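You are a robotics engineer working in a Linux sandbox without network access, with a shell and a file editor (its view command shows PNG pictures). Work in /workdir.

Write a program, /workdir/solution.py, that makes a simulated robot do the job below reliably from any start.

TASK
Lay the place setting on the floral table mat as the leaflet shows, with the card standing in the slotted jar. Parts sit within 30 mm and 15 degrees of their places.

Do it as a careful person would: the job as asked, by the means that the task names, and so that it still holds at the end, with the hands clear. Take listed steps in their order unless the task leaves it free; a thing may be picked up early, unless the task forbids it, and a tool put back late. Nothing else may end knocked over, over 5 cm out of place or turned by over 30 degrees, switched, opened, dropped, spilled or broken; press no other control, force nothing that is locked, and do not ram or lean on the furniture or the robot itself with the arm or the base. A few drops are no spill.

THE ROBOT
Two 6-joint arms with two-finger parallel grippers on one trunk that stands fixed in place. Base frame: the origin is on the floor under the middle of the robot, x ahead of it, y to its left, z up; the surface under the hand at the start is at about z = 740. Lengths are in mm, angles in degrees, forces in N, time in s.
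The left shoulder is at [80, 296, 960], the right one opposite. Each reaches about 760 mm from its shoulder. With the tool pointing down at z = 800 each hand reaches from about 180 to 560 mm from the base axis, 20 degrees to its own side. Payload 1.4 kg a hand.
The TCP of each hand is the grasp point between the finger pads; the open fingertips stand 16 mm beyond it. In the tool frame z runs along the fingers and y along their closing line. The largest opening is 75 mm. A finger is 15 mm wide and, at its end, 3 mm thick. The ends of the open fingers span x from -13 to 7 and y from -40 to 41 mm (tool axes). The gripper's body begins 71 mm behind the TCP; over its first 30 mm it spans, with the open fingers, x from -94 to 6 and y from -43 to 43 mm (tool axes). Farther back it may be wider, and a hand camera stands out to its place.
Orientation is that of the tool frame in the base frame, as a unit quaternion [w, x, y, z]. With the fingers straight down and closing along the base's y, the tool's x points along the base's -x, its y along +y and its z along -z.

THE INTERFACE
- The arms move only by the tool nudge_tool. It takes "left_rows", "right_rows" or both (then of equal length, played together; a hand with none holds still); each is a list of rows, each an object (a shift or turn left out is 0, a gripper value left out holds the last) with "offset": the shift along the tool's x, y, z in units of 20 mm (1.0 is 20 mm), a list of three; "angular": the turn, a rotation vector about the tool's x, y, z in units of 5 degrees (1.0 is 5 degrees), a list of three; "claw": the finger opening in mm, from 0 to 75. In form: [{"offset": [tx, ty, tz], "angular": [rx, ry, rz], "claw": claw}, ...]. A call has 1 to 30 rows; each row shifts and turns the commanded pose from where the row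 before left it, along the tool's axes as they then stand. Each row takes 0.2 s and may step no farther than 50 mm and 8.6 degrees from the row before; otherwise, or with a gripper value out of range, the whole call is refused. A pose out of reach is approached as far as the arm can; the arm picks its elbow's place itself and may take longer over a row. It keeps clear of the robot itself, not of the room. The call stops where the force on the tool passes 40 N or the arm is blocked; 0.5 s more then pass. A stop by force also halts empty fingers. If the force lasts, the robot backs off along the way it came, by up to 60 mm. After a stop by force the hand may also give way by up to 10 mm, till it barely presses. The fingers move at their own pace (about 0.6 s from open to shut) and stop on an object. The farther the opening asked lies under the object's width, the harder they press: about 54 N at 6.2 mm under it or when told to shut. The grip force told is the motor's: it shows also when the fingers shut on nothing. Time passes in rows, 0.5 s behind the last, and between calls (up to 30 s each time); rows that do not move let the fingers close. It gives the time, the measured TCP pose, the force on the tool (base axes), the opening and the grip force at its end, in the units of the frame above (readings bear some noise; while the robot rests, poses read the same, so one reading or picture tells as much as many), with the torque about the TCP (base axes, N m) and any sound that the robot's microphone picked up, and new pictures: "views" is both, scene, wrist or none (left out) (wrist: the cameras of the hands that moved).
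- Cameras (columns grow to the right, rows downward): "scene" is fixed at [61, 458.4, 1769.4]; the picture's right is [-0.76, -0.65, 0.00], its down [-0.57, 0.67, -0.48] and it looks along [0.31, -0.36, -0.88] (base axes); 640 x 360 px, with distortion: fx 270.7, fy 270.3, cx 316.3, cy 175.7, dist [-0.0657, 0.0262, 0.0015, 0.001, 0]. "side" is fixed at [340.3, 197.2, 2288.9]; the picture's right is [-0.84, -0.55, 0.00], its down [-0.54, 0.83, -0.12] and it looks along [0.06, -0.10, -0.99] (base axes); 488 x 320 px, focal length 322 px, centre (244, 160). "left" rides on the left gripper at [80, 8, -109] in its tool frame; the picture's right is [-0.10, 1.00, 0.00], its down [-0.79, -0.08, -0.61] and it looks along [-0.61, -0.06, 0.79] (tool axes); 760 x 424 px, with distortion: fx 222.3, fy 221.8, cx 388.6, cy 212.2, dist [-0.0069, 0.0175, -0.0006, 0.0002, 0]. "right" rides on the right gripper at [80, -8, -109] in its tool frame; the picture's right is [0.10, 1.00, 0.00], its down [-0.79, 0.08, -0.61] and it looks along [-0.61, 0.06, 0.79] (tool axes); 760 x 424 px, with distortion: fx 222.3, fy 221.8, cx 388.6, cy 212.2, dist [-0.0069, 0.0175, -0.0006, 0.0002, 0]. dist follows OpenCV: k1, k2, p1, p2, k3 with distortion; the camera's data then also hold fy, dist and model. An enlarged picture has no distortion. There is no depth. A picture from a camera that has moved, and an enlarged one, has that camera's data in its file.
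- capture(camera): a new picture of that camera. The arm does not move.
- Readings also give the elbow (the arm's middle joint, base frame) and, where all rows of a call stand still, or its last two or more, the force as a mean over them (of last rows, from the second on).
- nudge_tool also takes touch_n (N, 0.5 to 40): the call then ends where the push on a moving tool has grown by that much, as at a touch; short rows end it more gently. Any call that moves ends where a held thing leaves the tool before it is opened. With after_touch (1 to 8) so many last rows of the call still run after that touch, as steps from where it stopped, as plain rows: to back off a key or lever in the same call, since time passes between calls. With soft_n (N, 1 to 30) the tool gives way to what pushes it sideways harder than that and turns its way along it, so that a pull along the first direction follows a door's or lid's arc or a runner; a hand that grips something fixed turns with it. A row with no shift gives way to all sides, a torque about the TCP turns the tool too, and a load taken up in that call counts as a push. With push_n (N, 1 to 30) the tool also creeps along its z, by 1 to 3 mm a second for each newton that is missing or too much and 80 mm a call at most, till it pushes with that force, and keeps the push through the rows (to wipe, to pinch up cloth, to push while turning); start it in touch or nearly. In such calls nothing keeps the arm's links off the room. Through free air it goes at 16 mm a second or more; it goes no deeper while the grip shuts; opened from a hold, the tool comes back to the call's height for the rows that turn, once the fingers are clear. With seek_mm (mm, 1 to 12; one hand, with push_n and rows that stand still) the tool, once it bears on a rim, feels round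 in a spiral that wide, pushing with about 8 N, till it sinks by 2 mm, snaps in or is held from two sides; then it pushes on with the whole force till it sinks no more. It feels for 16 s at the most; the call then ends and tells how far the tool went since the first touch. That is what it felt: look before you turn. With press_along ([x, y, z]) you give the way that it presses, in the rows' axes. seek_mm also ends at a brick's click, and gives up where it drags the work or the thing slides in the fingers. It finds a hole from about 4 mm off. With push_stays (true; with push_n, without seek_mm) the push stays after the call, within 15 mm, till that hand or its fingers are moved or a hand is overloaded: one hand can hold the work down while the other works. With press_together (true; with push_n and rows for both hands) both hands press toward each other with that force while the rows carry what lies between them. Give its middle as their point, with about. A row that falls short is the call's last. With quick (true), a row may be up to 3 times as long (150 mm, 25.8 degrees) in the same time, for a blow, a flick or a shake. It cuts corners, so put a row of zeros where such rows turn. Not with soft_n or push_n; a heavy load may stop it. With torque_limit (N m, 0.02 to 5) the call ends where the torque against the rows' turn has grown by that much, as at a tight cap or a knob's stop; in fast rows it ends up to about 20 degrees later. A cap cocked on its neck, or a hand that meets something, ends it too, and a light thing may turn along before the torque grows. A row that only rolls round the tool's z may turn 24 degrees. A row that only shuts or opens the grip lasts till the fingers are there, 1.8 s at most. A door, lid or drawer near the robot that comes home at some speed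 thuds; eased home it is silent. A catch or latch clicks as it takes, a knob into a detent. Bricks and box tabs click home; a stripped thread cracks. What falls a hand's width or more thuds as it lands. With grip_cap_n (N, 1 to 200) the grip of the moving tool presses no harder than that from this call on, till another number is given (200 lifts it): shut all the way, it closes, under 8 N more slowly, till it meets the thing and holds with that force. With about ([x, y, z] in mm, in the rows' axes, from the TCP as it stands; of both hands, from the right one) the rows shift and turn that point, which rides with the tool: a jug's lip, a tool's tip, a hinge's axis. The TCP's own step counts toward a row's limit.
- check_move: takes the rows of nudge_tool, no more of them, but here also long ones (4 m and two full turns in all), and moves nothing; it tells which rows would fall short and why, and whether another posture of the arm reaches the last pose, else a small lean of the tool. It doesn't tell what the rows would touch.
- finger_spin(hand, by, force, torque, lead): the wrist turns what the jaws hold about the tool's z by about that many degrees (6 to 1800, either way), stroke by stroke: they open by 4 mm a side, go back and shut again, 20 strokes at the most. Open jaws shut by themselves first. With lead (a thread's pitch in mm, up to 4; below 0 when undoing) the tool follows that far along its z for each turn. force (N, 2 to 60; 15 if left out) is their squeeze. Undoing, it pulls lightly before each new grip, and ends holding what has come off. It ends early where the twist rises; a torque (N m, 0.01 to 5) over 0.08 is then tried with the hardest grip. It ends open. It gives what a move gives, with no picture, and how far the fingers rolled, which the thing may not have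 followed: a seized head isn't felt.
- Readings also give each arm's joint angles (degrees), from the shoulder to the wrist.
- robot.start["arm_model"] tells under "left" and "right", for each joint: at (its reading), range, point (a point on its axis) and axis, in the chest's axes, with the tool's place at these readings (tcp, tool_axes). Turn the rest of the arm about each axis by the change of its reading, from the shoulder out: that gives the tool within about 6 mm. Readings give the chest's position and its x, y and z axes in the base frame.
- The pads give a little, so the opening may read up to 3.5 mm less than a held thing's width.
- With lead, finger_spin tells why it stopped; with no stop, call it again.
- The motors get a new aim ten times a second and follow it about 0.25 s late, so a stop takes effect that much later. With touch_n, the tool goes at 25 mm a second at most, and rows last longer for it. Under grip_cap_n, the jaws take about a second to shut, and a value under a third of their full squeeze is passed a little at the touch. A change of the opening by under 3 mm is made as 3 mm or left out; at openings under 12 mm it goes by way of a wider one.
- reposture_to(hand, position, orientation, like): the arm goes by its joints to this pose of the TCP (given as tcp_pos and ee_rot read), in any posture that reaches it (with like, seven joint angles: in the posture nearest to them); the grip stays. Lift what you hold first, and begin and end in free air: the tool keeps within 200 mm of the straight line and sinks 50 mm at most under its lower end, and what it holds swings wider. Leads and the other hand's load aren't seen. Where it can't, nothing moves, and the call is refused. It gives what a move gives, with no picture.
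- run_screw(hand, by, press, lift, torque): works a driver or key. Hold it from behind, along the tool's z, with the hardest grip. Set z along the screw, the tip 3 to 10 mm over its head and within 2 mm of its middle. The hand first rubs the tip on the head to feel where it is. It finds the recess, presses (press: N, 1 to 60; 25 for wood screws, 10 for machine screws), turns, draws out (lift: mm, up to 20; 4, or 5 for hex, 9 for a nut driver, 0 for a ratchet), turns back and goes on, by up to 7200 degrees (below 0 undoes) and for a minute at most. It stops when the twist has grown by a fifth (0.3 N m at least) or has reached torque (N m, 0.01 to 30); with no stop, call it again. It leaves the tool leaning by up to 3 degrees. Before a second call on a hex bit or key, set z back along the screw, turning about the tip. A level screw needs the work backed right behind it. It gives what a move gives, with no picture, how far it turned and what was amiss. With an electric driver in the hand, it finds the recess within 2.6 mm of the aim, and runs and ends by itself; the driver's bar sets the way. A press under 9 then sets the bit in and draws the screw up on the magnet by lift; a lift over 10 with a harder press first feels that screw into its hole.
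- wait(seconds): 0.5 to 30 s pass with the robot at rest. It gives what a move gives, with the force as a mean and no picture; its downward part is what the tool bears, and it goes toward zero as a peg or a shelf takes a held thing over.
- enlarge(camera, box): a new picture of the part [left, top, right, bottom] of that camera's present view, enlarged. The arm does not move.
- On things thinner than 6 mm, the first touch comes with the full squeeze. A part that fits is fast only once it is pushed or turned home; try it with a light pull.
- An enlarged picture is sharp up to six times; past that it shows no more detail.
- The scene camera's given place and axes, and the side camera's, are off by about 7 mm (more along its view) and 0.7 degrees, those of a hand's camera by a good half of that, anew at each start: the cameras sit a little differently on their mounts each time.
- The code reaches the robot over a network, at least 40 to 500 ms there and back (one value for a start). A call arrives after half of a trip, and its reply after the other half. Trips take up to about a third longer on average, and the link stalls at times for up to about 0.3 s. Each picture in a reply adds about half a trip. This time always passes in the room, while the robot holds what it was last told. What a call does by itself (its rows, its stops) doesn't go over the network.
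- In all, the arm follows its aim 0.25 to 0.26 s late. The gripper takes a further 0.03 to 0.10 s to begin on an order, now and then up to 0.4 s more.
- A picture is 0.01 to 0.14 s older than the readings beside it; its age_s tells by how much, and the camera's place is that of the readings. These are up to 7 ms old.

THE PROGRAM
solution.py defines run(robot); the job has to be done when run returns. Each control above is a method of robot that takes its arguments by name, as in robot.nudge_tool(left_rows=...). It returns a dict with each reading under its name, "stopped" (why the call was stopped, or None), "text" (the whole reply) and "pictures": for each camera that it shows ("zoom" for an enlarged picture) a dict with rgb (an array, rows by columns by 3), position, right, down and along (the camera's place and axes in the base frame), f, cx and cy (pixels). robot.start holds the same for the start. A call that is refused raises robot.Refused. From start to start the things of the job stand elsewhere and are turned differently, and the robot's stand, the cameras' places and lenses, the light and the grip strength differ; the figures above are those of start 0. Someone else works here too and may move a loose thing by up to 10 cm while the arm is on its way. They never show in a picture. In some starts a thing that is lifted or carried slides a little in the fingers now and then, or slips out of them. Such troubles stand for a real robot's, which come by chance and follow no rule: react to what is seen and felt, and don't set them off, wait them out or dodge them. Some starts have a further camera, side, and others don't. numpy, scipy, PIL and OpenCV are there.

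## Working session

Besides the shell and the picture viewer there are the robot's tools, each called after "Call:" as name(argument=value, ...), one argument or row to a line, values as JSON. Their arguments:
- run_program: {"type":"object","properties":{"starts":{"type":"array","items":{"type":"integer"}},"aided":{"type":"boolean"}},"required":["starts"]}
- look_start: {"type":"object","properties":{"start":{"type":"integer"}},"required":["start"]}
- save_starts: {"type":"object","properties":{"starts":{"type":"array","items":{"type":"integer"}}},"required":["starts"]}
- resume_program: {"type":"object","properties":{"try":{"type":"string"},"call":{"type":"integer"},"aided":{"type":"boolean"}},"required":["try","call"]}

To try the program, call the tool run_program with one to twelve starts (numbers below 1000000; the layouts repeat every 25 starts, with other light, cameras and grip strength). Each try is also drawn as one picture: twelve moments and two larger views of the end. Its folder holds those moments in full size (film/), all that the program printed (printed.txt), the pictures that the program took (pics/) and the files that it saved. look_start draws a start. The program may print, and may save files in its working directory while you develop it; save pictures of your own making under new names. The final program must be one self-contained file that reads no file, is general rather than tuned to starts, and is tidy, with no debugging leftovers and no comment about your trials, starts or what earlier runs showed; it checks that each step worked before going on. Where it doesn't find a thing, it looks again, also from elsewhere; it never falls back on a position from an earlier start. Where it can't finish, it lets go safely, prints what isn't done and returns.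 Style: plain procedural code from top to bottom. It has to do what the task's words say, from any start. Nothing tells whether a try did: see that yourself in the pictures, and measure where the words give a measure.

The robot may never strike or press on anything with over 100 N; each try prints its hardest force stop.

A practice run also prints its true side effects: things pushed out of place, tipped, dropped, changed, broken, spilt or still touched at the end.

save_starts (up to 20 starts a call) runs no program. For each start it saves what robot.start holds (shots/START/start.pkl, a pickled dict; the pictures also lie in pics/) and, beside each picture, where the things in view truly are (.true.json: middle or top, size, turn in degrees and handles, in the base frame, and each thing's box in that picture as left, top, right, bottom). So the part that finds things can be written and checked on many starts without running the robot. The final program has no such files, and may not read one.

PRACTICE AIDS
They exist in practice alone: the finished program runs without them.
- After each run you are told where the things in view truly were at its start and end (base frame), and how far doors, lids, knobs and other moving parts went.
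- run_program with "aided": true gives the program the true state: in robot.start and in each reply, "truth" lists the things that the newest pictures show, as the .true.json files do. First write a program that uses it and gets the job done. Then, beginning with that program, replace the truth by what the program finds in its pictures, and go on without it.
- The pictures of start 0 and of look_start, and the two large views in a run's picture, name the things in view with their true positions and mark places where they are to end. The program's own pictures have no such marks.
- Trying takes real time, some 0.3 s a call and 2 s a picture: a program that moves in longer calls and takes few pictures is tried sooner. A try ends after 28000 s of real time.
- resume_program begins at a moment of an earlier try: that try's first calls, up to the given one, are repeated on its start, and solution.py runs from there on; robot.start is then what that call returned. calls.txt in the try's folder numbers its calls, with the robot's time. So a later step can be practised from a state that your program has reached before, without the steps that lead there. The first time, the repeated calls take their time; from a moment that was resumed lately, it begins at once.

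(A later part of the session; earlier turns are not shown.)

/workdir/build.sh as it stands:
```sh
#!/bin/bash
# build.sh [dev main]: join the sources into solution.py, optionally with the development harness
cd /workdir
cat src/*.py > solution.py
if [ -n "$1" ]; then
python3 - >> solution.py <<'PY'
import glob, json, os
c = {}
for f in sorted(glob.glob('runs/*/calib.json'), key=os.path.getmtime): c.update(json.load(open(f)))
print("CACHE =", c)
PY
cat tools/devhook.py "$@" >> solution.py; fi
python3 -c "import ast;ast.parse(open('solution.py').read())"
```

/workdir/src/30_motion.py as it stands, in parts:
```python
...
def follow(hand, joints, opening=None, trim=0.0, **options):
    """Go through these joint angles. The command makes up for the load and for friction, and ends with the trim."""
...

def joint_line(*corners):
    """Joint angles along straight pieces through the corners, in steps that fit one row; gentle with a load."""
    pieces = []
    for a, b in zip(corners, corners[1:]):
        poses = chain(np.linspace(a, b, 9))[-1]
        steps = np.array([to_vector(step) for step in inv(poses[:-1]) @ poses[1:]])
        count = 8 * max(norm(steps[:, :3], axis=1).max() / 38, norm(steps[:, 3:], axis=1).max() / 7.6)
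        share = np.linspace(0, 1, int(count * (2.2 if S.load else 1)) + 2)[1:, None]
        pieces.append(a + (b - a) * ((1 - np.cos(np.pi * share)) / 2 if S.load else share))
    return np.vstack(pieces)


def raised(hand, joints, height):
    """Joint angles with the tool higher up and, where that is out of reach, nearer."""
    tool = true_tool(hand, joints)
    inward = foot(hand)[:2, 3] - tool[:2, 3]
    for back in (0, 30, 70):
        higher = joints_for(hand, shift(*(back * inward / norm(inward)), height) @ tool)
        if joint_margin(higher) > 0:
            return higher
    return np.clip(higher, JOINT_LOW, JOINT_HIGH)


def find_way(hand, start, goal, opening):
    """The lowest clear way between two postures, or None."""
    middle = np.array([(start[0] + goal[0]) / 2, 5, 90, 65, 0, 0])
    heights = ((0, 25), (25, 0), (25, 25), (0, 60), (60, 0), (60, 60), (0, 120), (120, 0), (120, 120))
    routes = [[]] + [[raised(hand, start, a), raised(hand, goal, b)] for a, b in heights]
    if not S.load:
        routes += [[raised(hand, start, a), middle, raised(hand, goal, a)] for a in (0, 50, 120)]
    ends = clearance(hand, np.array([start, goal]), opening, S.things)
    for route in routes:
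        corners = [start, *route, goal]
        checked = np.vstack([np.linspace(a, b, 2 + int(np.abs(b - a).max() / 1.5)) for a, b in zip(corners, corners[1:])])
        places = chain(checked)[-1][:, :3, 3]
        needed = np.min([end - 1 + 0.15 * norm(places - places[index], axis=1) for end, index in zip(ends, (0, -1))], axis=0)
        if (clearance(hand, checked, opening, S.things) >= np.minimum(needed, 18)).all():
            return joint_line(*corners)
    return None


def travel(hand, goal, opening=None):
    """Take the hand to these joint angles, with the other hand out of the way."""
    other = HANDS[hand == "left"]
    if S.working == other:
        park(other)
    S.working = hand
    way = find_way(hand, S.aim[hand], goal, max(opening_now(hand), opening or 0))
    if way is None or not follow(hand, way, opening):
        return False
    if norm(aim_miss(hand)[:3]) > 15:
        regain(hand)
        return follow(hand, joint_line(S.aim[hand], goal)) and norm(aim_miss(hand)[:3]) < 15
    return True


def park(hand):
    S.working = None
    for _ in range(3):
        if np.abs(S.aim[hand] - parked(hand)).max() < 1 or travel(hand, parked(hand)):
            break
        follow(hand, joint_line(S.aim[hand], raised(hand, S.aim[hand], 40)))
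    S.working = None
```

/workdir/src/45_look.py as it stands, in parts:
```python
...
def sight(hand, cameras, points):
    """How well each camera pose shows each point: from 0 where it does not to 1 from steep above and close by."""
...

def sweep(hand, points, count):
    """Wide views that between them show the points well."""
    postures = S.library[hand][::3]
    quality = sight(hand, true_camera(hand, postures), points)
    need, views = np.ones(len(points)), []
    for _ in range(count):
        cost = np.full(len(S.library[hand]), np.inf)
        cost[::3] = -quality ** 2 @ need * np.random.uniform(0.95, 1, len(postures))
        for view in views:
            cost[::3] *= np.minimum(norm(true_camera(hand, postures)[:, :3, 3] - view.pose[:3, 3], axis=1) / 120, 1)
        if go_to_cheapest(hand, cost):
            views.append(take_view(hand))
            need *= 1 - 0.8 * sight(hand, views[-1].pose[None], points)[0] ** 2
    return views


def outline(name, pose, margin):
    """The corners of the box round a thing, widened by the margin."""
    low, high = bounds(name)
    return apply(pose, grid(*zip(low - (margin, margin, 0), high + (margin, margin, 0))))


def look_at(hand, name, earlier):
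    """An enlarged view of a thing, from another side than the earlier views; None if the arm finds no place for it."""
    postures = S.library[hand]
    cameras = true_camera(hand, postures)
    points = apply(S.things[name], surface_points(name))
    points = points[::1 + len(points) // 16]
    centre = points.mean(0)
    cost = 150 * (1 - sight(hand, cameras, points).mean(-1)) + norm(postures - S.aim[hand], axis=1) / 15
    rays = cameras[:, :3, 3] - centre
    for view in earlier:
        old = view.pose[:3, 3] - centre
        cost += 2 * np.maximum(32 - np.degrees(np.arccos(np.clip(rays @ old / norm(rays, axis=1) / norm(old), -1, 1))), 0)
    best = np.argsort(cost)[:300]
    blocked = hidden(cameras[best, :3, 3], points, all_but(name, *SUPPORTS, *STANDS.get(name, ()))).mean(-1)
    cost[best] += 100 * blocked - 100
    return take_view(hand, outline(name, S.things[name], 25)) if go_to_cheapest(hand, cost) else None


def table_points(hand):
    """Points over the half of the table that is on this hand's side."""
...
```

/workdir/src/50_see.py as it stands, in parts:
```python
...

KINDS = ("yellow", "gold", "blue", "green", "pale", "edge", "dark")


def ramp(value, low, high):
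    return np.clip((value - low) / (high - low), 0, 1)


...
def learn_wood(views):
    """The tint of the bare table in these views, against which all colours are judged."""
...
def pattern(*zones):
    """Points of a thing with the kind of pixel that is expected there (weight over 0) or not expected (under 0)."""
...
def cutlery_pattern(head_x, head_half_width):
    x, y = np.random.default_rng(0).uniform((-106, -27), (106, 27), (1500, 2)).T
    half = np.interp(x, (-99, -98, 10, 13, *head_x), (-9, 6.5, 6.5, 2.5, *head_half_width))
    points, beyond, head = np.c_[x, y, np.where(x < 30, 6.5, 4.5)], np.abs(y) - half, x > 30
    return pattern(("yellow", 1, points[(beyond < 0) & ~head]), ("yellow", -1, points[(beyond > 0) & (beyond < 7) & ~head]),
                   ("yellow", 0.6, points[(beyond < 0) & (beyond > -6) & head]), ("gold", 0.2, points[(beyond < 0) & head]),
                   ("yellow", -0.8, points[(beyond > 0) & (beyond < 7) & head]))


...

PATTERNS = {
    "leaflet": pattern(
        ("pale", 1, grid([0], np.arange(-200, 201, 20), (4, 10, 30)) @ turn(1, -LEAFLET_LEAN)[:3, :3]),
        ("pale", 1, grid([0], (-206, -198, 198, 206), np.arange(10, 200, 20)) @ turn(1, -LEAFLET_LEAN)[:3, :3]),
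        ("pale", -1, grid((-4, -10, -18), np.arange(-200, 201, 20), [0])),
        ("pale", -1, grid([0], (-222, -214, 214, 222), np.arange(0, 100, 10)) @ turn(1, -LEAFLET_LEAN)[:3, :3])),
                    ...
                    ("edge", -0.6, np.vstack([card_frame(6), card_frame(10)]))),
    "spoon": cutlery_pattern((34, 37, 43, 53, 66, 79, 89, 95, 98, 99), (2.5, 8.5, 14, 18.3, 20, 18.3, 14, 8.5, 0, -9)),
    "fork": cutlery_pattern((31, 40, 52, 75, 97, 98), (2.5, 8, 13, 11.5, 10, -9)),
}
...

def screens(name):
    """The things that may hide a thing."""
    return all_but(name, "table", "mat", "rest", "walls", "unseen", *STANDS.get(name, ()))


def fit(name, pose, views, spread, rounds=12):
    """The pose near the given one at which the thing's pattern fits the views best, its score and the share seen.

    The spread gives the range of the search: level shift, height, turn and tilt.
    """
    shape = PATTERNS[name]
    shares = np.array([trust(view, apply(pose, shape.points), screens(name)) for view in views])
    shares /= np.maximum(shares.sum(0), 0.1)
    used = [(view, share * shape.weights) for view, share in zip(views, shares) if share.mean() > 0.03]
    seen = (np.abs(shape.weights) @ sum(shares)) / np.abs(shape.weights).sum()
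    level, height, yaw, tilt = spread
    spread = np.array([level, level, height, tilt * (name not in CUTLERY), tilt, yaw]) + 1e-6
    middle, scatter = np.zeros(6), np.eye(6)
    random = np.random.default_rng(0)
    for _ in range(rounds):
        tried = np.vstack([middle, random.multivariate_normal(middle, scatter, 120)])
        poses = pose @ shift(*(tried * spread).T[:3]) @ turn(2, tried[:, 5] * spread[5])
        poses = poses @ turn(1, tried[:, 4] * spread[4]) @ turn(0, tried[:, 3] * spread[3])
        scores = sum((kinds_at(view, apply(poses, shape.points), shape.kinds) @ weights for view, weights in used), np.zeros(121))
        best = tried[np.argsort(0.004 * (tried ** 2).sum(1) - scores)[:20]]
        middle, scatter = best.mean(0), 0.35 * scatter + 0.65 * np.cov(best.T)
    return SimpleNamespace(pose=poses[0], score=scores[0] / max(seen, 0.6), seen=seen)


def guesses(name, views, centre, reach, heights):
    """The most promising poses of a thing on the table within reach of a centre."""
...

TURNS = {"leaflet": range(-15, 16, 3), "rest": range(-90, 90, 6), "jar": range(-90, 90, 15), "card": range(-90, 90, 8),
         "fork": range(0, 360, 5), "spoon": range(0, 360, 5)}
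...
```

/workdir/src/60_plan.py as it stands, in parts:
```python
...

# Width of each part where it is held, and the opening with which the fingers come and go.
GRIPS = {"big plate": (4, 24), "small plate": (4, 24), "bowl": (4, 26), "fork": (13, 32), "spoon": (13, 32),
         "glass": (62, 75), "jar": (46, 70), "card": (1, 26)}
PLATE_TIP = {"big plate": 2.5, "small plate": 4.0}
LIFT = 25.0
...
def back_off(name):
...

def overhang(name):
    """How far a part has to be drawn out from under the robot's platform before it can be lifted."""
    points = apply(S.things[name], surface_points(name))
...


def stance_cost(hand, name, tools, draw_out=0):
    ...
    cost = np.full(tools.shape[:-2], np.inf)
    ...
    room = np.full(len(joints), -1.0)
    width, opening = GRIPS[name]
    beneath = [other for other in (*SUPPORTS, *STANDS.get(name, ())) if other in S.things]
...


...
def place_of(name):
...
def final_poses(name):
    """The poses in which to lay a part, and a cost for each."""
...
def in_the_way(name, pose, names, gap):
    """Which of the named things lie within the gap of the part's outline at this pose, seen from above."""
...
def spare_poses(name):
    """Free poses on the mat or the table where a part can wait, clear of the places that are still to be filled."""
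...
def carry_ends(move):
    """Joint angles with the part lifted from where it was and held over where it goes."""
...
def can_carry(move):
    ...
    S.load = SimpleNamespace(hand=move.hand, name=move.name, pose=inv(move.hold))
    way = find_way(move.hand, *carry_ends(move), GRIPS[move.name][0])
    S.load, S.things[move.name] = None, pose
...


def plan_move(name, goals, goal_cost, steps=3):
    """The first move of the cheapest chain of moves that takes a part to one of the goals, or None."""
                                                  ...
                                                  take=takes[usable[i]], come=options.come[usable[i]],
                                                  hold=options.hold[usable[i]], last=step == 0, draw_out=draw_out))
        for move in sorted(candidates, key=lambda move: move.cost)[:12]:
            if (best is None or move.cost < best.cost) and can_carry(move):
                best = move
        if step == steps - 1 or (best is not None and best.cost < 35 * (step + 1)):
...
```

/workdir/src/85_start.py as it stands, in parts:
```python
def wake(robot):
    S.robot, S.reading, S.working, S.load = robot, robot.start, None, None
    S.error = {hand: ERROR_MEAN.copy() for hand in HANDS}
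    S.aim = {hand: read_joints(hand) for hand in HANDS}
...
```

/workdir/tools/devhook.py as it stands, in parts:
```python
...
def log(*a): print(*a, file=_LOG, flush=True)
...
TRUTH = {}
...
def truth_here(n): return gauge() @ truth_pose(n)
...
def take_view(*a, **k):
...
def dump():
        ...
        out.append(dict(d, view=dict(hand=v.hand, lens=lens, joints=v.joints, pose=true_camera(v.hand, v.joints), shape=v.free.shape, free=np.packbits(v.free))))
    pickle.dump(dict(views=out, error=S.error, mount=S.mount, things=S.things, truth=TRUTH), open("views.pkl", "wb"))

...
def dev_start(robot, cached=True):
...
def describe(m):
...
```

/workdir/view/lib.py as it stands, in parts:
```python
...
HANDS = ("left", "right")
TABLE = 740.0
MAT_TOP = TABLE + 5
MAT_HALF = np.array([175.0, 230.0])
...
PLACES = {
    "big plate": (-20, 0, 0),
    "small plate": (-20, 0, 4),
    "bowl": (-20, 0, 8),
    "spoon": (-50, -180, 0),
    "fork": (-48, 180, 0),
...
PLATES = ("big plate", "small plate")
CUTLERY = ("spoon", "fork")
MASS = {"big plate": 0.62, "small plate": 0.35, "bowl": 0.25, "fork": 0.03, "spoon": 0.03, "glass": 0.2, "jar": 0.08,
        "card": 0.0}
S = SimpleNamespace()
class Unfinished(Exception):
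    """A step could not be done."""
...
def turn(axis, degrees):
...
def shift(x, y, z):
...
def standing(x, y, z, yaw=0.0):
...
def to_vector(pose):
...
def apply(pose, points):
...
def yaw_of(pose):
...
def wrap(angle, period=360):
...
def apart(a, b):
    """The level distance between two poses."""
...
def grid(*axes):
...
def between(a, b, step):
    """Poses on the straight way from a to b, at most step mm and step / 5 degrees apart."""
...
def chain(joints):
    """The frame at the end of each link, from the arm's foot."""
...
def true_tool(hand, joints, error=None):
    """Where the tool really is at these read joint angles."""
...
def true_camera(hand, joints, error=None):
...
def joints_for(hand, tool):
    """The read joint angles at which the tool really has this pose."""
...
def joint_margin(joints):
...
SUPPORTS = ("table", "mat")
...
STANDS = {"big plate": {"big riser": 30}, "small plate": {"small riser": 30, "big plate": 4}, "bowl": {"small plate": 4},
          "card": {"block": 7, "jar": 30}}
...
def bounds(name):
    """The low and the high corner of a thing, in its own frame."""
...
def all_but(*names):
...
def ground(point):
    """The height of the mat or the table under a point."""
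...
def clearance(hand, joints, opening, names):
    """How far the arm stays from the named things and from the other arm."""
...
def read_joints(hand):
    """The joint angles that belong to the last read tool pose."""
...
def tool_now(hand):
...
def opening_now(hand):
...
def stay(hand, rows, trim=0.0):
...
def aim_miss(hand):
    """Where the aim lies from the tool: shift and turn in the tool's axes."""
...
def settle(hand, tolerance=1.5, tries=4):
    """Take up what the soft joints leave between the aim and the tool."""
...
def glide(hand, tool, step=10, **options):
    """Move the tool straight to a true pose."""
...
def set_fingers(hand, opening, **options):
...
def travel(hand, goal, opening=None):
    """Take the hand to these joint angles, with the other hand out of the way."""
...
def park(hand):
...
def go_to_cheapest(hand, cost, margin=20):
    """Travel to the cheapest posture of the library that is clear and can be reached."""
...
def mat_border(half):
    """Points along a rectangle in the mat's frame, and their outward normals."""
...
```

```bash
cd /workdir && python3 - <<'E'
p='src/30_motion.py'; s=open(p).read()
a=s.index("def joint_line"); b=s.index("def raised")
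s=s[:a]+'''def joint_line(a, b):
    return np.linspace(a, b, 2 + int(np.abs(b - a).max() / 1.5))


def paced(path):
    """Joint angles along a path in steps that fit one row; slower, and gentle at the ends, with a load."""
    poses = chain(path)[-1]
    steps = np.array([to_vector(step) for step in inv(poses[:-1]) @ poses[1:]])
    rows = np.r_[0, np.cumsum(np.maximum(norm(steps[:, :3], axis=1) / 38, norm(steps[:, 3:], axis=1) / 7.6))]
    share = np.linspace(0, 1, int(rows[-1] * (2.2 if S.load else 1)) + 2)[1:]
    share = (1 - np.cos(np.pi * share)) / 2 if S.load else share
    return np.stack([np.interp(share * rows[-1], rows, joint) for joint in path.T], -1)


'''+s[b:]
a=s.index("def find_way"); b=s.index("def travel")
s=s[:a]+'''def routes(hand, start, goal):
    """Ways between two postures, each as a list of paths: first those that keep a load level, lower before higher."""
    if S.load:
        first, last = true_tool(hand, np.array([start, goal])) @ S.load.pose
        for up, down, out in ((0, 0, 0), (25, 25, 0), (0, 0, 50), (25, 25, 50), (60, 0, 0), (0, 60, 0), (60, 60, 0),
                              (60, 60, 50), (110, 110, 0)):
            a, b = shift(0, 0, up) @ first, shift(0, 0, down) @ last
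            across = np.concatenate([a[None], between(a, b, 12)])
            across[:, 0, 3] += out * np.sin(np.linspace(0, np.pi, len(across)))
            pieces = [np.concatenate([first[None], between(first, a, 12)]), across, np.concatenate([b[None], between(b, last, 12)])]
            paths = [joints_for(hand, piece @ inv(S.load.pose)) for piece in pieces if norm(piece[0] - piece[-1]) > 0]
            if paths and joint_margin(np.vstack(paths)).min() > -1:
                yield paths
    yield [joint_line(start, goal)]
    middle = np.array([(start[0] + goal[0]) / 2, 5, 90, 65, 0, 0])
    heights = ((0, 25), (25, 0), (25, 25), (0, 60), (60, 0), (60, 60), (0, 120), (120, 0), (120, 120))
    for up, down, via in [(*pair, []) for pair in heights] + [(height, height, [middle]) for height in (0, 50, 120) if not S.load]:
        corners = [start, raised(hand, start, up), *via, raised(hand, goal, down), goal]
        yield [joint_line(a, b) for a, b in zip(corners, corners[1:])]


def find_way(hand, start, goal, opening):
    """The first clear way between two postures, in steps of one row, or None."""
    ends = clearance(hand, np.array([start, goal]), opening, S.things)
    for paths in routes(hand, start, goal):
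        checked = np.vstack(paths)
        places = chain(checked)[-1][:, :3, 3]
        needed = np.min([end - 1 + 0.15 * norm(places - places[index], axis=1) for end, index in zip(ends, (0, -1))], axis=0)
        if (clearance(hand, checked, opening, S.things) >= np.minimum(needed, 14 if S.load else 18)).all():
            return np.vstack([paced(path) for path in paths])
    return None


'''+s[b:]
s=s.replace("follow(hand, joint_line(S.aim[hand], goal))","follow(hand, paced(joint_line(S.aim[hand], goal)))").replace("follow(hand, joint_line(S.aim[hand], raised(hand, S.aim[hand], 40)))","follow(hand, paced(joint_line(S.aim[hand], raised(hand, S.aim[hand], 40))))")
open(p,'w').write(s)
p='src/60_plan.py'; s=open(p).read()
s=s.replace('''                                                  hold=options.hold[usable[i]], last=step == 0, draw_out=draw_out))
        for move in sorted(candidates, key=lambda move: move.cost)[:12]:
''','''                                                  hold=options.hold[usable[i]], last=step == 0, draw_out=draw_out))
        candidates.sort(key=lambda move: move.cost)
        for move in candidates[:6] + candidates[6:150:6]:
''')
open(p,'w').write(s)
E
(timeout 560 python3 tools/plan_all.py "big plate,small plate,bowl,glass,jar" 0 2 3 4 5 6 7 8 9 10 11 12 > /tmp/o1 & timeout 560 python3 tools/plan_all.py "big plate,small plate,bowl,glass,jar" 13 14 15 16 17 18 19 20 21 22 23 24 1 > /tmp/o2; wait); cat /tmp/o1 /tmp/o2 | awk '{c=$0; sub(/.* c */,"",c); if (/NONE|via/ || c+0>18) print}' | cut -c1-140; wc -l /tmp/o1 /tmp/o2
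```

```text
0 big plate   r c  23 last q[ 52  78  59 -19 -48  69]->[ -2  61  93  54 -65 -30] mis0 at[  42. -116.   15.] 1.0s
2 big plate   r c  27 last q[ 51  74  66 -15 -58  63]->[  5  56 105  34 -68 -11] mis0 at[  21. -122.   15.] 0.9s
4 big plate   r c  30 last q[ 47  72  73 -27 -51  61]->[-17  45 135 -11 -69   5] mis0 at[107. -62.  15.] 1.0s
4 jar         l c  24 last q[-13  73  45  26 -18 -23]->[-22  44 100   7  29  40] mis0 at[ 0.  0. 25.] 0.2s
6 big plate   r c  20 last q[ 54  68  84 -39 -36  77]->[ 13  50 125 -23 -65  31] mis0 at[  62. -107.   15.] 0.9s
9 big plate   r c  34 last q[ 49  74  67 -22 -50  67]->[ -6  46 131  -7 -68  11] mis0 at[  -0. -124.   15.] 1.1s
12 big plate   r c  30 last q[ 60  74  70 -33 -30  76]->[  4  47 136 -34 -65  31] mis0 at[  42. -116.   15.] 1.5s
18 big plate   r c  23 last q[ 48  72  76 -38 -37  68]->[-16  47 132 -16 -70   7] mis0 at[ 79. -95.  15.] 1.1s
18 jar         l c  32 last q[ 5 82 31 18 13 11]->[-25  38 119 -27  12   9] mis0 at[ 0.  0. 32.] 0.7s
21 big plate   r c  19 last q[ 62  84  49 -23 -18  85]->[ 13  50 125 -23 -65  31] mis0 at[ -42. -116.   15.] 1.0s
21 jar         l c  29 last q[-20  60  67  24  -9 -17]->[-5 44 95 33 29 73] mis0 at[ 0.  0. 25.] 0.2s
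23 big plate   r c  36 last q[ 48  61 102 -50 -38  72]->[-13  54 108  25 -68 -10] mis0 at[  21. -122.   15.] 0.9s
   60 /tmp/o1
   65 /tmp/o2
  125 total
```

```bash
cd /workdir && python3 - <<'E'
p='src/50_see.py'; s=open(p).read()
s=s[:s.index("TURNS = {")]
s=s.replace('''KINDS = ("yellow", "gold", "blue", "green", "pale", "edge", "dark")
''','''KINDS = ("yellow", "gold", "blue", "green", "pale", "edge", "dark")
# The headings, and the heights above the table, at which a thing is searched for.
TURNS = {"mat": range(-15, 16, 3), "leaflet": range(-15, 16, 3), "rest": range(-90, 90, 6), "jar": range(-90, 90, 15),
         "card": range(-90, 90, 8), "fork": range(0, 360, 5), "spoon": range(0, 360, 5)}
HEIGHTS = {"big plate": (30, 3), "small plate": (30, 5), "fork": (2, 16), "spoon": (2, 16), "card": (7,)}
''')
s=s.replace('''PATTERNS = {
''','''PATTERNS = {
    "mat": pattern(("pale", 1, np.vstack([mat_border(MAT_HALF - inset)[0][::2] for inset in (3, 16)])),
                   ("pale", -1, np.vstack([mat_border(MAT_HALF + outset)[0][::2] for outset in (3, 10)]))),
''')
s=s.replace("x, y = np.random.default_rng(0).uniform((-106, -27), (106, 27), (1500, 2)).T","x, y = np.random.default_rng(0).uniform((-104, -27), (104, 27), (1500, 2)).T")
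s=s.replace("half = np.interp(x, (-99, -98, 10, 13, *head_x)","half = np.interp(x, (-101, -100, 9, 12, *head_x)").replace("np.where(x < 30, 6.5, 4.5)]","np.full(len(x), 6.5)]")
s=s.replace("cutlery_pattern((34, 37, 43, 53, 66, 79, 89, 95, 98, 99)","cutlery_pattern((32, 35, 41, 51, 64, 77, 87, 93, 96, 97)").replace("cutlery_pattern((31, 40, 52, 75, 97, 98)","cutlery_pattern((29, 38, 50, 73, 96, 97)")
s=s.replace('''def fit(name, pose, views, spread, rounds=12):
    """The pose near the given one at which the thing's pattern fits the views best, its score and the share seen.

    The spread gives the range of the search: level shift, height, turn and tilt.
    """
''','''def fit(name, pose, views, reach, rounds=12, in_depth=False):
    """The pose near the given one at which a thing's pattern fits the views best, its score and the share seen."""
''')
s=s.replace('''    level, height, yaw, tilt = spread
    spread = np.array([level, level, height, tilt * (name not in CUTLERY), tilt, yaw]) + 1e-6
    middle, scatter = np.zeros(6), np.eye(6)
''','''    spread = reach * np.array([1, 1, 1.7 * in_depth, (name in TURNS) * 60 / bounds(name)[1][:2].max(), 1.3 * in_depth])
    middle, scatter = np.zeros(5), np.eye(5)
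''').replace('''        poses = pose @ shift(*(tried * spread).T[:3]) @ turn(2, tried[:, 5] * spread[5])
        poses = poses @ turn(1, tried[:, 4] * spread[4]) @ turn(0, tried[:, 3] * spread[3])
''','''        x, y, z, yaw, pitch = (tried * spread).T
        poses = shift(x, y, z) @ pose @ turn(2, yaw) @ turn(1, pitch)
''')
s=s.replace('''    return all_but(name, "table", "mat", "rest", "walls", "unseen", *STANDS.get(name, ()))
''','''    return all_but(name, "rest", "walls", "unseen", *CUTLERY, *SUPPORTS, *STANDS.get(name, ()))
''')
s+='''def put_on_support(name, pose):
    """The pose with the height of what the thing stands on there."""
    height = ground(pose[:3, 3]) if name != "mat" else MAT_TOP
    for stand, rise in STANDS.get(name, {}).items():
        if stand in S.things and apart(pose, S.things[stand]) < bounds(stand)[1][0]:
            height = max(height, S.things[stand][2, 3] + rise)
    return standing(*pose[:2, 3], height, yaw_of(pose))


def lowered(pose):
    """A piece of cutlery as low as its measured pose allows, so that the fingers rather reach too deep than too short."""
    end, head = apply(pose, [(-95, 0, 0), (65, 0, 0)])
    for point in (end, head):
        point[2] = max(point[2] - 4, ground(point)) if point[2] > ground(point) + 7 else ground(point)
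    pitch = np.degrees(np.arcsin(np.clip((end[2] - head[2]) / 160, -0.6, 0.6)))
    return standing(*pose[:2, 3], end[2] + (head[2] - end[2]) * 95 / 160, yaw_of(pose)) @ turn(1, pitch)


def search(name, views, centre, reach):
    """The fits of a thing within reach of a centre, the best first."""
    poses = guesses(name, views, centre, reach, HEIGHTS.get(name, (4,)))
    poses = [pose if name in CUTLERY or name == "card" or pose[2, 3] > TABLE + 20 else put_on_support(name, pose) for pose in poses]
    if name in S.things and norm(S.things[name][:2, 3] - centre) < reach:
        poses.append(S.things[name])
    fits = sorted((fit(name, pose, views, 4, 6, name in CUTLERY) for pose in poses), key=lambda found: -found.score)
    distinct = [found for i, found in enumerate(fits) if all(apart(found.pose, other.pose) > 20 for other in fits[:i])]
    return [fit(name, found.pose, views, 2, 10, name in CUTLERY) for found in distinct[:2] if found.score > 0.15]


'''
open(p,'w').write(s)

p='src/45_look.py'; s=open(p).read()
a=s.index("def sweep"); b=s.index("def outline")
s=s[:a]+'''def sweep(hand, points, count):
    """Wide views from high up that between them show the points well."""
    cameras = true_camera(hand, S.library[hand])
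    lowest = np.minimum(cameras[:, 2, 3] - 30, true_tool(hand, S.library[hand])[:, 2, 3])
    high = np.flatnonzero(lowest > TABLE + 135)
    chosen = S.random.choice(high, len(high) // 3, replace=False)
    quality = sight(hand, cameras[chosen], points) ** 2
    need, views = np.ones(len(points)), []
    for _ in range(count):
        cost = np.full(len(cameras), np.inf)
        cost[chosen] = -quality @ need
        for view in views:
            cost[chosen] *= np.minimum(norm(cameras[chosen, :3, 3] - view.pose[:3, 3], axis=1) / 120, 1)
        if go_to_cheapest(hand, cost):
            views.append(take_view(hand))
            need *= 1 - 0.8 * sight(hand, views[-1].pose[None], points)[0] ** 2
    return views


'''+s[b:]
s=s.replace("all_but(name, *SUPPORTS, *STANDS.get(name, ()))","screens(name)")
open(p,'w').write(s)
p='src/85_start.py'; s=open(p).read()
s=s.replace('''    S.error = {hand''','''    S.random = np.random.default_rng(0)
    S.error = {hand''',1)
open(p,'w').write(s)
E
cat > src/55_find.py <<'E'
# ---------------------------------------------------------------- keeping track of things

LIKELY, SURE = 0.3, 0.42


def hand_for(pose):
    """The hand that looks at a place."""
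    return S.working if S.working and abs(pose[1, 3]) < 130 else HANDS[int(pose[1, 3] < 0)]


def believe(name, pose):
    """Note where a thing is, and with it the stand that it must be on."""
    S.things[name] = lowered(pose) if name in CUTLERY else pose
    if name in PLATES and pose[2, 3] > TABLE + 20:
        S.things[name.replace("plate", "riser")] = shift(0, 0, -30) @ pose
    if name == "card" and pose[2, 3] < TABLE + 20:
        S.things["block"] = shift(0, 0, -7) @ pose


def confirm(name):
    """Look closely at a thing where it is believed to be, and put the belief right. False if it is not there."""
    for _ in range(2):
        believed, views, fits = S.things[name], [], []
        for _ in range(4):
            view = look_at(hand_for(believed), name, views)
            views += [view] if view else []
            fits = search(name, views, believed[:2, 3], 50) if len(views) >= 2 else []
            if len(views) >= 2 and (not fits or fits[0].seen > 0.7):
                break
        if not fits or fits[0].score < SURE:
            return False
        believe(name, fits[0].pose)
        if apart(believed, fits[0].pose) < 25:
            break
    return True


def pick_out(name, views, centre, reach, closely):
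    """Search the views for a thing and note where it is. False if it is not in them."""
    before = S.things.pop(name, None)
    for found in search(name, views, centre, reach):
        believe(name, found.pose)
        if found.score > LIKELY and (not closely or confirm(name)):
            return True
    S.things.pop(name, None)
    if before is not None:
        S.things[name] = before
    return False


def find_anywhere(name, views, closely):
    """Search the whole table for a thing, with new views from elsewhere for as long as it does not show."""
    for _ in range(3):
        if views and pick_out(name, views, S.things["table"][:2, 3], 900, closely):
            return
        views = [view for hand in HANDS for view in sweep(hand, table_points(hand), 4)]
    raise Unfinished(f"the {name} is not to be found")


def locate(name):
    """Make sure where a thing is now: where it was, near there, or anywhere."""
    if not confirm(name):
        believed = S.things[name]
        views = sweep(hand_for(believed), believed[:3, 3] + grid(*[np.arange(-180, 181, 60)] * 2, [0]), 3)
        if not pick_out(name, views, believed[:2, 3], 200, True):
            find_anywhere(name, [], True)


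def glance(name, pose, reach):
    """Fit a thing near a pose in new pictures of those cameras that see it from where they are; None if none does."""
    points = apply(pose, PATTERNS[name].points[::5])
    views = [take_view(hand, outline(name, pose, 25)) for hand in HANDS
             if sight(hand, true_camera(hand, read_joints(hand))[None], points).mean() > 0.15]
    found = fit(name, pose, views, reach) if views else None
    return found if found and found.seen > 0.3 else None


def survey():
    """Find everything on the table."""
    views = []
    for hand in HANDS[::-1]:
        views += sweep(hand, table_points(hand), 5)
        S.wood[hand] = learn_wood([view for view in views if view.hand == hand])
    for name in ("leaflet", *PLATES, "bowl", "glass", "rest", "jar", "card"):
        find_anywhere(name, views, False)
    del S.things["unseen"]
    for name in CUTLERY:
        find_anywhere(name, views, True)


E
cat > src/70_handle.py <<'E'
# ---------------------------------------------------------------- taking and setting down

def holding(move):
    low, high = HELD_WIDTHS[move.name]
    return low < opening_now(move.hand) < high


def come_to(move):
    """Bring the open hand to just before the part and correct its aim. False if the part is not where it was."""
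    hand, name = move.hand, move.name
    if not travel(hand, joints_for(hand, move.take @ shift(0, 0, -back_off(name))), opening_for(name, S.things[name])):
        return False
    settle(hand)
    found = glance(name, S.things[name], 4)
    if found is None:
        return True
    if found.score < LIKELY or apart(found.pose, S.things[name]) > 15:
        first_doubt = name not in S.doubted or apart(S.doubted[name], S.things[name]) > 10
        S.doubted[name] = S.things[name]
        return not first_doubt
    if name not in PLATES:
        move.take = found.pose @ move.come
        glide(hand, move.take @ shift(0, 0, -back_off(name)), trim=S.trim[hand])
    return True


def take(move):
    """Close the fingers on the part and lift it. False, with the hand open and drawn back, if they do not hold it."""
    hand, name = move.hand, move.name
    reached = glide(hand, move.take, 8, trim=S.trim[hand]) and norm(aim_miss(hand)[:3]) < 10
    if reached:
        set_fingers(hand, 0)
    if not (reached and holding(move)):
        draw_back(hand, name, move.take)
        return False
    del S.things[name]
    S.load = SimpleNamespace(hand=hand, name=name, pose=inv(move.hold))
    if MASS[name] > 0.1:
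        stay(hand, 4)
    if move.draw_out:
        glide(hand, shift(0, 0, 3) @ move.take, 3)
        glide(hand, shift(move.draw_out, 0, 3) @ move.take, 5)
    follow(hand, joints_for(hand, between(true_tool(hand, S.aim[hand]), true_tool(hand, carry_ends(move)[0]), 5)))
    return True


def draw_back(hand, name, tool):
    set_fingers(hand, opening_for(name, S.things[name]))
    glide(hand, tool @ shift(0, 0, -back_off(name)), 6)


def let_go(hand):
    """Open the hand where it is and draw it back; the part is believed to be on what lies below."""
    name, tool = S.load.name, tool_now(hand)
    S.things[name] = put_on_support(name, tool @ S.load.pose)
    S.load = None
    stay(hand, 4)
    draw_back(hand, name, true_tool(hand, S.aim[hand]))


def carry(move):
    """Bring the held part over its goal. False if that does not work."""
    for _ in range(3):
        if not holding(move):
            return False
        if travel(move.hand, carry_ends(move)[1]):
            return holding(move)
        follow(move.hand, paced(joint_line(S.aim[move.hand], raised(move.hand, S.aim[move.hand], 20))))
    return False


def set_down(move):
    hand = move.hand
    settle(hand)
    glance(move.name, tool_now(hand) @ S.load.pose, 6)
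    glide(hand, move.leave, 4, trim=S.trim[hand])


def slot_card(move):
    """Line the card up with the jar's slot by sight and lower it in. False if it does not sink."""
    hand = move.hand
    for sideways in (0, 1.5, -1.5, 3, -3):
        for _ in range(3):
            glide(hand, shift(0, 0, 19) @ move.leave, 4, trim=S.trim[hand])
            settle(hand, 0.7, 6)
            views = [take_view(hand, outline("jar", S.things["jar"], 10))]
            found = fit("jar", S.things["jar"], views, 2)
            if found.score < LIKELY:
                return False
            S.things["jar"] = found.pose
            move.leave = final_poses("card")[0][0] @ shift(sideways, 0, 0) @ move.hold
            if abs((inv(tool_now(hand)) @ move.leave)[1, 3]) < 0.8:
                break
        glide(hand, move.leave, 2, trim=S.trim[hand])
        if (tool_now(hand) - move.leave)[2, 3] < 5:
            return True
    glide(hand, shift(0, 0, LIFT) @ move.leave, 4)
    return False


def put_back(move):
    """Return the held part to where it was taken."""
    if travel(move.hand, carry_ends(move)[0]):
        glide(move.hand, shift(move.draw_out, 0, 3) @ move.take, 4)
        glide(move.hand, move.take, 4)


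def carry_out(move):
    """Make one move. The hand ends empty, and the part is believed to be where the hand left or lost it."""
    if not come_to(move) or not take(move):
        return
    arrived = carry(move)
    if arrived and move.name == "card":
        arrived = slot_card(move)
    elif arrived:
        set_down(move)
    if not arrived and holding(move):
        put_back(move)
    let_go(move.hand)


E
cat > src/90_task.py <<'E'
# ---------------------------------------------------------------- the job

def is_laid(name):
    pose, place = S.things[name], place_of(name)
    turned = wrap(yaw_of(pose) - yaw_of(place), 360 if name in CUTLERY else 180) if name in TURNS else 0
    return apart(pose, place) < 21 and abs(turned) < 9 and abs((pose - place)[2, 3]) < 8


def set_aside(name, poses):
    """Move a part that is in the way to one of these poses."""
    move = plan_move(name, poses, apart(poses, S.things[name]) / 30, 1) if len(poses) else None
    if move is None:
        raise Unfinished(f"the {name} is in the way and cannot be moved")
    carry_out(move)
    locate(name)


def lay(name):
    """Bring a part to its place, in as many moves as it takes."""
    steps = 3
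    for _ in range(9):
        locate(name)
        if is_laid(name):
            return
        waiting = [other for other in PLACES if other != name and not is_laid(other)]
        blocking = in_the_way(name, place_of(name), waiting, 8) if name != "card" else []
        if blocking:
            locate(blocking[0])
            set_aside(blocking[0], spare_poses(blocking[0]))
            continue
        move = plan_move(name, *final_poses(name), steps)
        if move is None:
            raise Unfinished(f"the arms find no way to move the {name}")
        carry_out(move)
        steps = 3 if move.last else max(steps - 1, 2)
    raise Unfinished(f"the {name} does not come to lie in its place")


E
python3 - <<'E'
p='/workdir/src/60_plan.py'; s=open(p).read()
s=s.replace('''# Width of each part where it is held, and the opening with which the fingers come and go.
GRIPS = {"big plate": (4, 24), "small plate": (4, 24), "bowl": (4, 26), "fork": (13, 32), "spoon": (13, 32),
         "glass": (62, 75), "jar": (46, 70), "card": (1, 26)}
''','''# For each part: its width where it is held, the opening to come and go with, and the openings that tell it is held.
WIDTHS = {"big plate": 4, "small plate": 4, "bowl": 4, "fork": 13, "spoon": 13, "glass": 62, "jar": 46, "card": 1}
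OPENINGS = {"big plate": 24, "small plate": 24, "bowl": 26, "fork": 30, "spoon": 30, "glass": 75, "jar": 70, "card": 26}
HELD_WIDTHS = {"big plate": (1.5, 10), "small plate": (1.5, 10), "bowl": (1.5, 11), "fork": (7, 17), "spoon": (7, 17),
               "glass": (52, 67), "jar": (36, 52), "card": (-1, 4)}
''')
s=s.replace('''def overhang(name):''','''def opening_for(name, pose):
    """The opening with which to come to a part at this pose or leave it; small where a plate's rim is low."""
    return 13 if name in PLATES and pose[2, 3] < TABLE + 20 else OPENINGS[name]


def overhang(name):''')
s=s.replace("width, opening = GRIPS[name]","width, opening = WIDTHS[name], OPENINGS[name]").replace("GRIPS[move.name][0]","WIDTHS[move.name]")
open(p,'w').write(s)
p='/workdir/src/85_start.py'; s=open(p).read()
s=s.replace("    S.random = np.random.default_rng(0)\n","    S.random, S.wood, S.doubted = np.random.default_rng(0), {}, {}\n")
open(p,'w').write(s)
p='/workdir/tools/devhook.py'; s=open(p).read()
s=s.replace("things=S.things, truth=TRUTH)","things=S.things, truth=TRUTH, wood=S.wood, gauge=getattr(S, 'gauge', None))")
s+='''
def versus(name, pose):
    if name not in TRUTH or not hasattr(S, "gauge"): return to_vector(pose)[[0, 1, 2, 5]]
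    T = truth_here(name); d = (pose - T)[:3, 3]
    return f"{to_vector(pose)[[0, 1, 2, 5]].round().astype(int)} err{d.round().astype(int)}" + (f" yaw{wrap(yaw_of(pose) - yaw_of(T), 360 if name in CUTLERY else 180):.0f}" if name in TURNS else "") + (f" tilt{TRUTH[name]['tilt']}" if TRUTH[name]["tilt"] else "")
def watch():
    g = globals()
    def wrap_(fname, after, tag=None):
        f = g[fname]
        def w(*a, **k):
            old = getattr(S, "tag", None)
            if tag: S.tag = tag(*a)
            t = time.process_time()
            try: r = f(*a, **k)
            finally: S.tag = old
            text = after(r, *a)
            if text is not None: log(f"{fname} @{S.robot.n}", text, f"({time.process_time() - t:.0f}s)")
            return r
        g[fname] = w
    wrap_("sweep", lambda r, *a: None, lambda *a: "sweep")
    wrap_("look_at", lambda r, *a: None if r else "NO VIEW", lambda h, n, e: n)
    wrap_("search", lambda r, n, v, *a: f"{n} v{len(v)} " + (f"{r[0].score:.2f} seen{r[0].seen:.1f} {versus(n, r[0].pose)} next{[round(float(f.score), 2) for f in r[1:]]}" if r else "NONE"))
    wrap_("glance", lambda r, n, p, *a: f"{n} " + (f"{r.score:.2f} seen{r.seen:.1f} moved{(r.pose - p)[:2, 3].round()} {versus(n, r.pose)}" if r else "none"), lambda n, *a: "glance " + n)
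    wrap_("plan_move", lambda r, n, *a: describe(r) + f" out{r.draw_out:.0f}" if r else n + " NONE")
    for f in ("come_to", "carry"): wrap_(f, lambda r, *a: None if r else "FAILED")
    wrap_("take", lambda r, m: f"{m.name} {r} width {opening_now(m.hand)}")
    wrap_("slot_card", lambda r, m: r, lambda m: "slot")
    wrap_("lay", lambda r, n: f"{n} DONE off {to_vector(inv(place_of(n)) @ S.things[n])[[0, 1, 2, 5]].round()}")
'''
open(p,'w').write(s)
E
cat > tools/main_full.py <<'E'
@guarded
def run(robot):
    dev_start(robot); watch()
    survey()
    for name in PLACES:
        try: lay(name)
        except Unfinished as e: log("UNFINISHED", e); print(e)
    S.tag = "final"
    for h in HANDS: _s = sweep(h, apply(S.things["mat"], grid(np.arange(-150, 151, 50), np.arange(-200, 201, 50), [20])), 2)
    for h in HANDS: park(h)
    log("cpu", time.process_time())
E
./build.sh tools/main_full.py
```

```text
(no output)
```

Call:
run_program(
  starts=[0,5,17,23],
  aided=true,
)

```text
start 0: the program did not end by itself; ended at 653 s after 255 calls; force stops 0; side effects: none; picture: runs/018_start0/film.png
truly, at the start (base frame, mm): blue-rimmed plate middle [298.0, 396.0, 780.0], turned -97.0 degrees; small lattice plate middle [328.0, -393.0, 780.0], turned -119.0 degrees; blue floral bowl middle [601.0, -420.0, 774.0], turned -172.0 degrees; bamboo fork middle [506.0, 416.0, 764.0], turned -172.0 degrees; bamboo spoon middle [702.0, 287.0, 746.0], turned -30.0 degrees; green glass middle [587.0, -566.0, 790.0], turned 111.0 degrees; slotted jar middle [513.0, 240.0, 761.0], turned -85.0 degrees; green-edged card middle [580.0, 249.0, 774.0], turned -88.0 degrees; plate riser middle [328.0, -393.0, 755.0], turned -119.0 degrees; plate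 riser middle [298.0, 396.0, 755.0], turned -97.0 degrees; floral table mat middle [366.0, -50.0, 742.0], turned -90.0 degrees; card block middle [580.0, 249.0, 750.0], turned -88.0 degrees; cutlery rest middle [533.0, 417.0, 749.0], turned -82.0 degrees
truly, at the end (base frame, mm): blue-rimmed plate middle [343.0, -49.0, 755.0], turned -98.0 degrees; small lattice plate middle [342.0, -46.0, 759.0], turned -129.0 degrees; blue floral bowl middle [351.0, -53.0, 786.0], turned -97.0 degrees; bamboo fork middle [317.0, 129.0, 751.0], turned -90.0 degrees; bamboo spoon middle [783.0, 242.0, 746.0], turned -39.0 degrees; green glass middle [485.0, -222.0, 795.0], turned 169.0 degrees; slotted jar middle [486.0, 119.0, 766.0], turned -91.0 degrees; green-edged card middle [580.0, 249.0, 774.0], turned -88.0 degrees; card block middle [580.0, 249.0, 750.0], turned -88.0 degrees; cutlery rest middle [533.0, 417.0, 749.0], turned -82.0 degrees; plate riser middle [328.0, -393.0, 755.0], turned -119.0 degrees; place setting leaflet middle [715.0, -50.0, 873.0], turned -94.0 degrees; plate riser middle [298.0, 396.0, 755.0], turned -97.0 degrees; floral table mat middle [366.0, -50.0, 742.0], turned -90.0 degrees
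the arms find no way to move the spoon

start 5: the program did not end by itself; ended at 914 s after 358 calls; force stops 0; side effects: none; picture: runs/018_start5/film.png
truly, at the start (base frame, mm): blue-rimmed plate middle [328.0, 353.0, 780.0], turned -96.0 degrees; small lattice plate middle [257.0, -419.0, 780.0], turned -65.0 degrees; blue floral bowl middle [513.0, -355.0, 774.0], turned 161.0 degrees; bamboo fork middle [518.0, 399.0, 764.0], turned 180.0 degrees; bamboo spoon middle [655.0, 314.0, 746.0], turned 170.0 degrees; green glass middle [692.0, -477.0, 790.0], turned 62.0 degrees; slotted jar middle [527.0, 229.0, 761.0], turned -111.0 degrees; green-edged card middle [607.0, 208.0, 774.0], turned -75.0 degrees; plate riser middle [328.0, 353.0, 755.0], turned -96.0 degrees; cutlery rest middle [545.0, 396.0, 749.0], turned -90.0 degrees; floral table mat middle [366.0, -50.0, 742.0], turned -90.0 degrees; card block middle [607.0, 208.0, 750.0], turned -75.0 degrees; place setting leaflet middle [721.0, -89.0, 873.0], turned -89.0 degrees
truly, at the end (base frame, mm): blue-rimmed plate middle [353.0, -52.0, 755.0], turned -117.0 degrees; small lattice plate middle [355.0, -55.0, 759.0], turned -54.0 degrees; blue floral bowl middle [352.0, -55.0, 786.0], turned -150.0 degrees; bamboo fork middle [317.0, 131.0, 751.0], turned -90.0 degrees; bamboo spoon middle [771.0, 317.0, 746.0], turned -158.0 degrees; green glass middle [488.0, -222.0, 795.0], turned 122.0 degrees; slotted jar middle [486.0, 122.0, 766.0], turned -90.0 degrees; green-edged card middle [642.0, 219.0, 752.0], turned -75.0 degrees; plate riser middle [257.0, -419.0, 755.0], turned -65.0 degrees; plate riser middle [328.0, 353.0, 755.0], turned -96.0 degrees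; cutlery rest middle [545.0, 396.0, 749.0], turned -90.0 degrees
the spoon does not come to lie in its place

start 17: the program ran to its end; ended at 1088 s after 393 calls; force stops 0; side effects: none; picture: runs/018_start17/film.png
truly, at the start (base frame, mm): blue-rimmed plate middle [277.0, 394.0, 780.0], turned -77.0 degrees; small lattice plate middle [254.0, -368.0, 780.0], turned -97.0 degrees; blue floral bowl middle [494.0, -313.0, 774.0], turned 89.0 degrees; bamboo fork middle [512.0, 453.0, 764.0], turned 179.0 degrees; bamboo spoon middle [566.0, 453.0, 764.0], turned 179.0 degrees; green glass middle [493.0, -451.0, 790.0], turned -36.0 degrees; slotted jar middle [540.0, 316.0, 761.0], turned -176.0 degrees; green-edged card middle [710.0, 232.0, 774.0], turned -103.0 degrees; floral table mat middle [366.0, 0.0, 742.0], turned -90.0 degrees; place setting leaflet middle [721.0, -68.0, 873.0], turned -92.0 degrees; cutlery rest middle [539.0, 450.0, 749.0], turned -91.0 degrees
truly, at the end (base frame, mm): blue-rimmed plate middle [342.0, 1.0, 755.0], turned -91.0 degrees; small lattice plate middle [339.0, -1.0, 759.0], turned -84.0 degrees; blue floral bowl middle [346.0, -4.0, 786.0], turned 145.0 degrees; bamboo fork middle [318.0, 179.0, 751.0], turned -90.0 degrees; bamboo spoon middle [316.0, -182.0, 751.0], turned -90.0 degrees; green glass middle [485.0, -172.0, 795.0], turned 4.0 degrees; slotted jar middle [481.0, 173.0, 766.0], turned 88.0 degrees; green-edged card middle [715.0, 230.0, 761.0], turned -92.0 degrees; plate riser middle [254.0, -368.0, 755.0], turned -97.0 degrees; plate riser middle [277.0, 394.0, 755.0], turned -77.0 degrees; cutlery rest middle [539.0, 450.0, 749.0], turned -91.0 degrees
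the card is not to be found

start 23: the program ran to its end; ended at 1379 s after 486 calls; force stops 0; side effects: none; picture: runs/018_start23/film.png
truly, at the start (base frame, mm): blue-rimmed plate middle [302.0, 308.0, 780.0], turned -91.0 degrees; small lattice plate middle [318.0, -443.0, 780.0], turned -80.0 degrees; blue floral bowl middle [593.0, -451.0, 774.0], turned -95.0 degrees; bamboo fork middle [706.0, 396.0, 750.0], turned 97.0 degrees; bamboo spoon middle [458.0, 85.0, 751.0], turned -116.0 degrees; green glass middle [729.0, -523.0, 790.0], turned 128.0 degrees; slotted jar middle [500.0, 271.0, 761.0], turned -100.0 degrees; green-edged card middle [725.0, 185.0, 774.0], turned -99.0 degrees; floral table mat middle [416.0, -100.0, 742.0], turned -90.0 degrees; cutlery rest middle [633.0, 358.0, 749.0], turned -82.0 degrees; plate riser middle [318.0, -443.0, 755.0], turned -80.0 degrees; place setting leaflet middle [722.0, -101.0, 873.0], turned -87.0 degrees; card block middle [725.0, 185.0, 750.0], turned -99.0 degrees
truly, at the end (base frame, mm): blue-rimmed plate middle [397.0, -42.0, 755.0], turned -101.0 degrees; small lattice plate middle [318.0, -443.0, 780.0], turned -80.0 degrees; blue floral bowl middle [593.0, -451.0, 774.0], turned -95.0 degrees; bamboo fork middle [706.0, 396.0, 750.0], turned 97.0 degrees; bamboo spoon middle [506.0, 196.0, 746.0], turned -90.0 degrees; green glass middle [536.0, -273.0, 795.0], turned -172.0 degrees; slotted jar middle [533.0, 65.0, 766.0], turned -90.0 degrees; green-edged card middle [532.0, 73.0, 802.0], turned -90.0 degrees; plate riser middle [302.0, 308.0, 755.0], turned -91.0 degrees; floral table mat middle [416.0, -100.0, 742.0], turned -90.0 degrees
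the arms find no way to move the big plate
the big plate is in the way and cannot be moved
the big plate is in the way and cannot be moved
the spoon does not come to lie in its place
the big plate is in the way and cannot be moved
the card is not to be found
```

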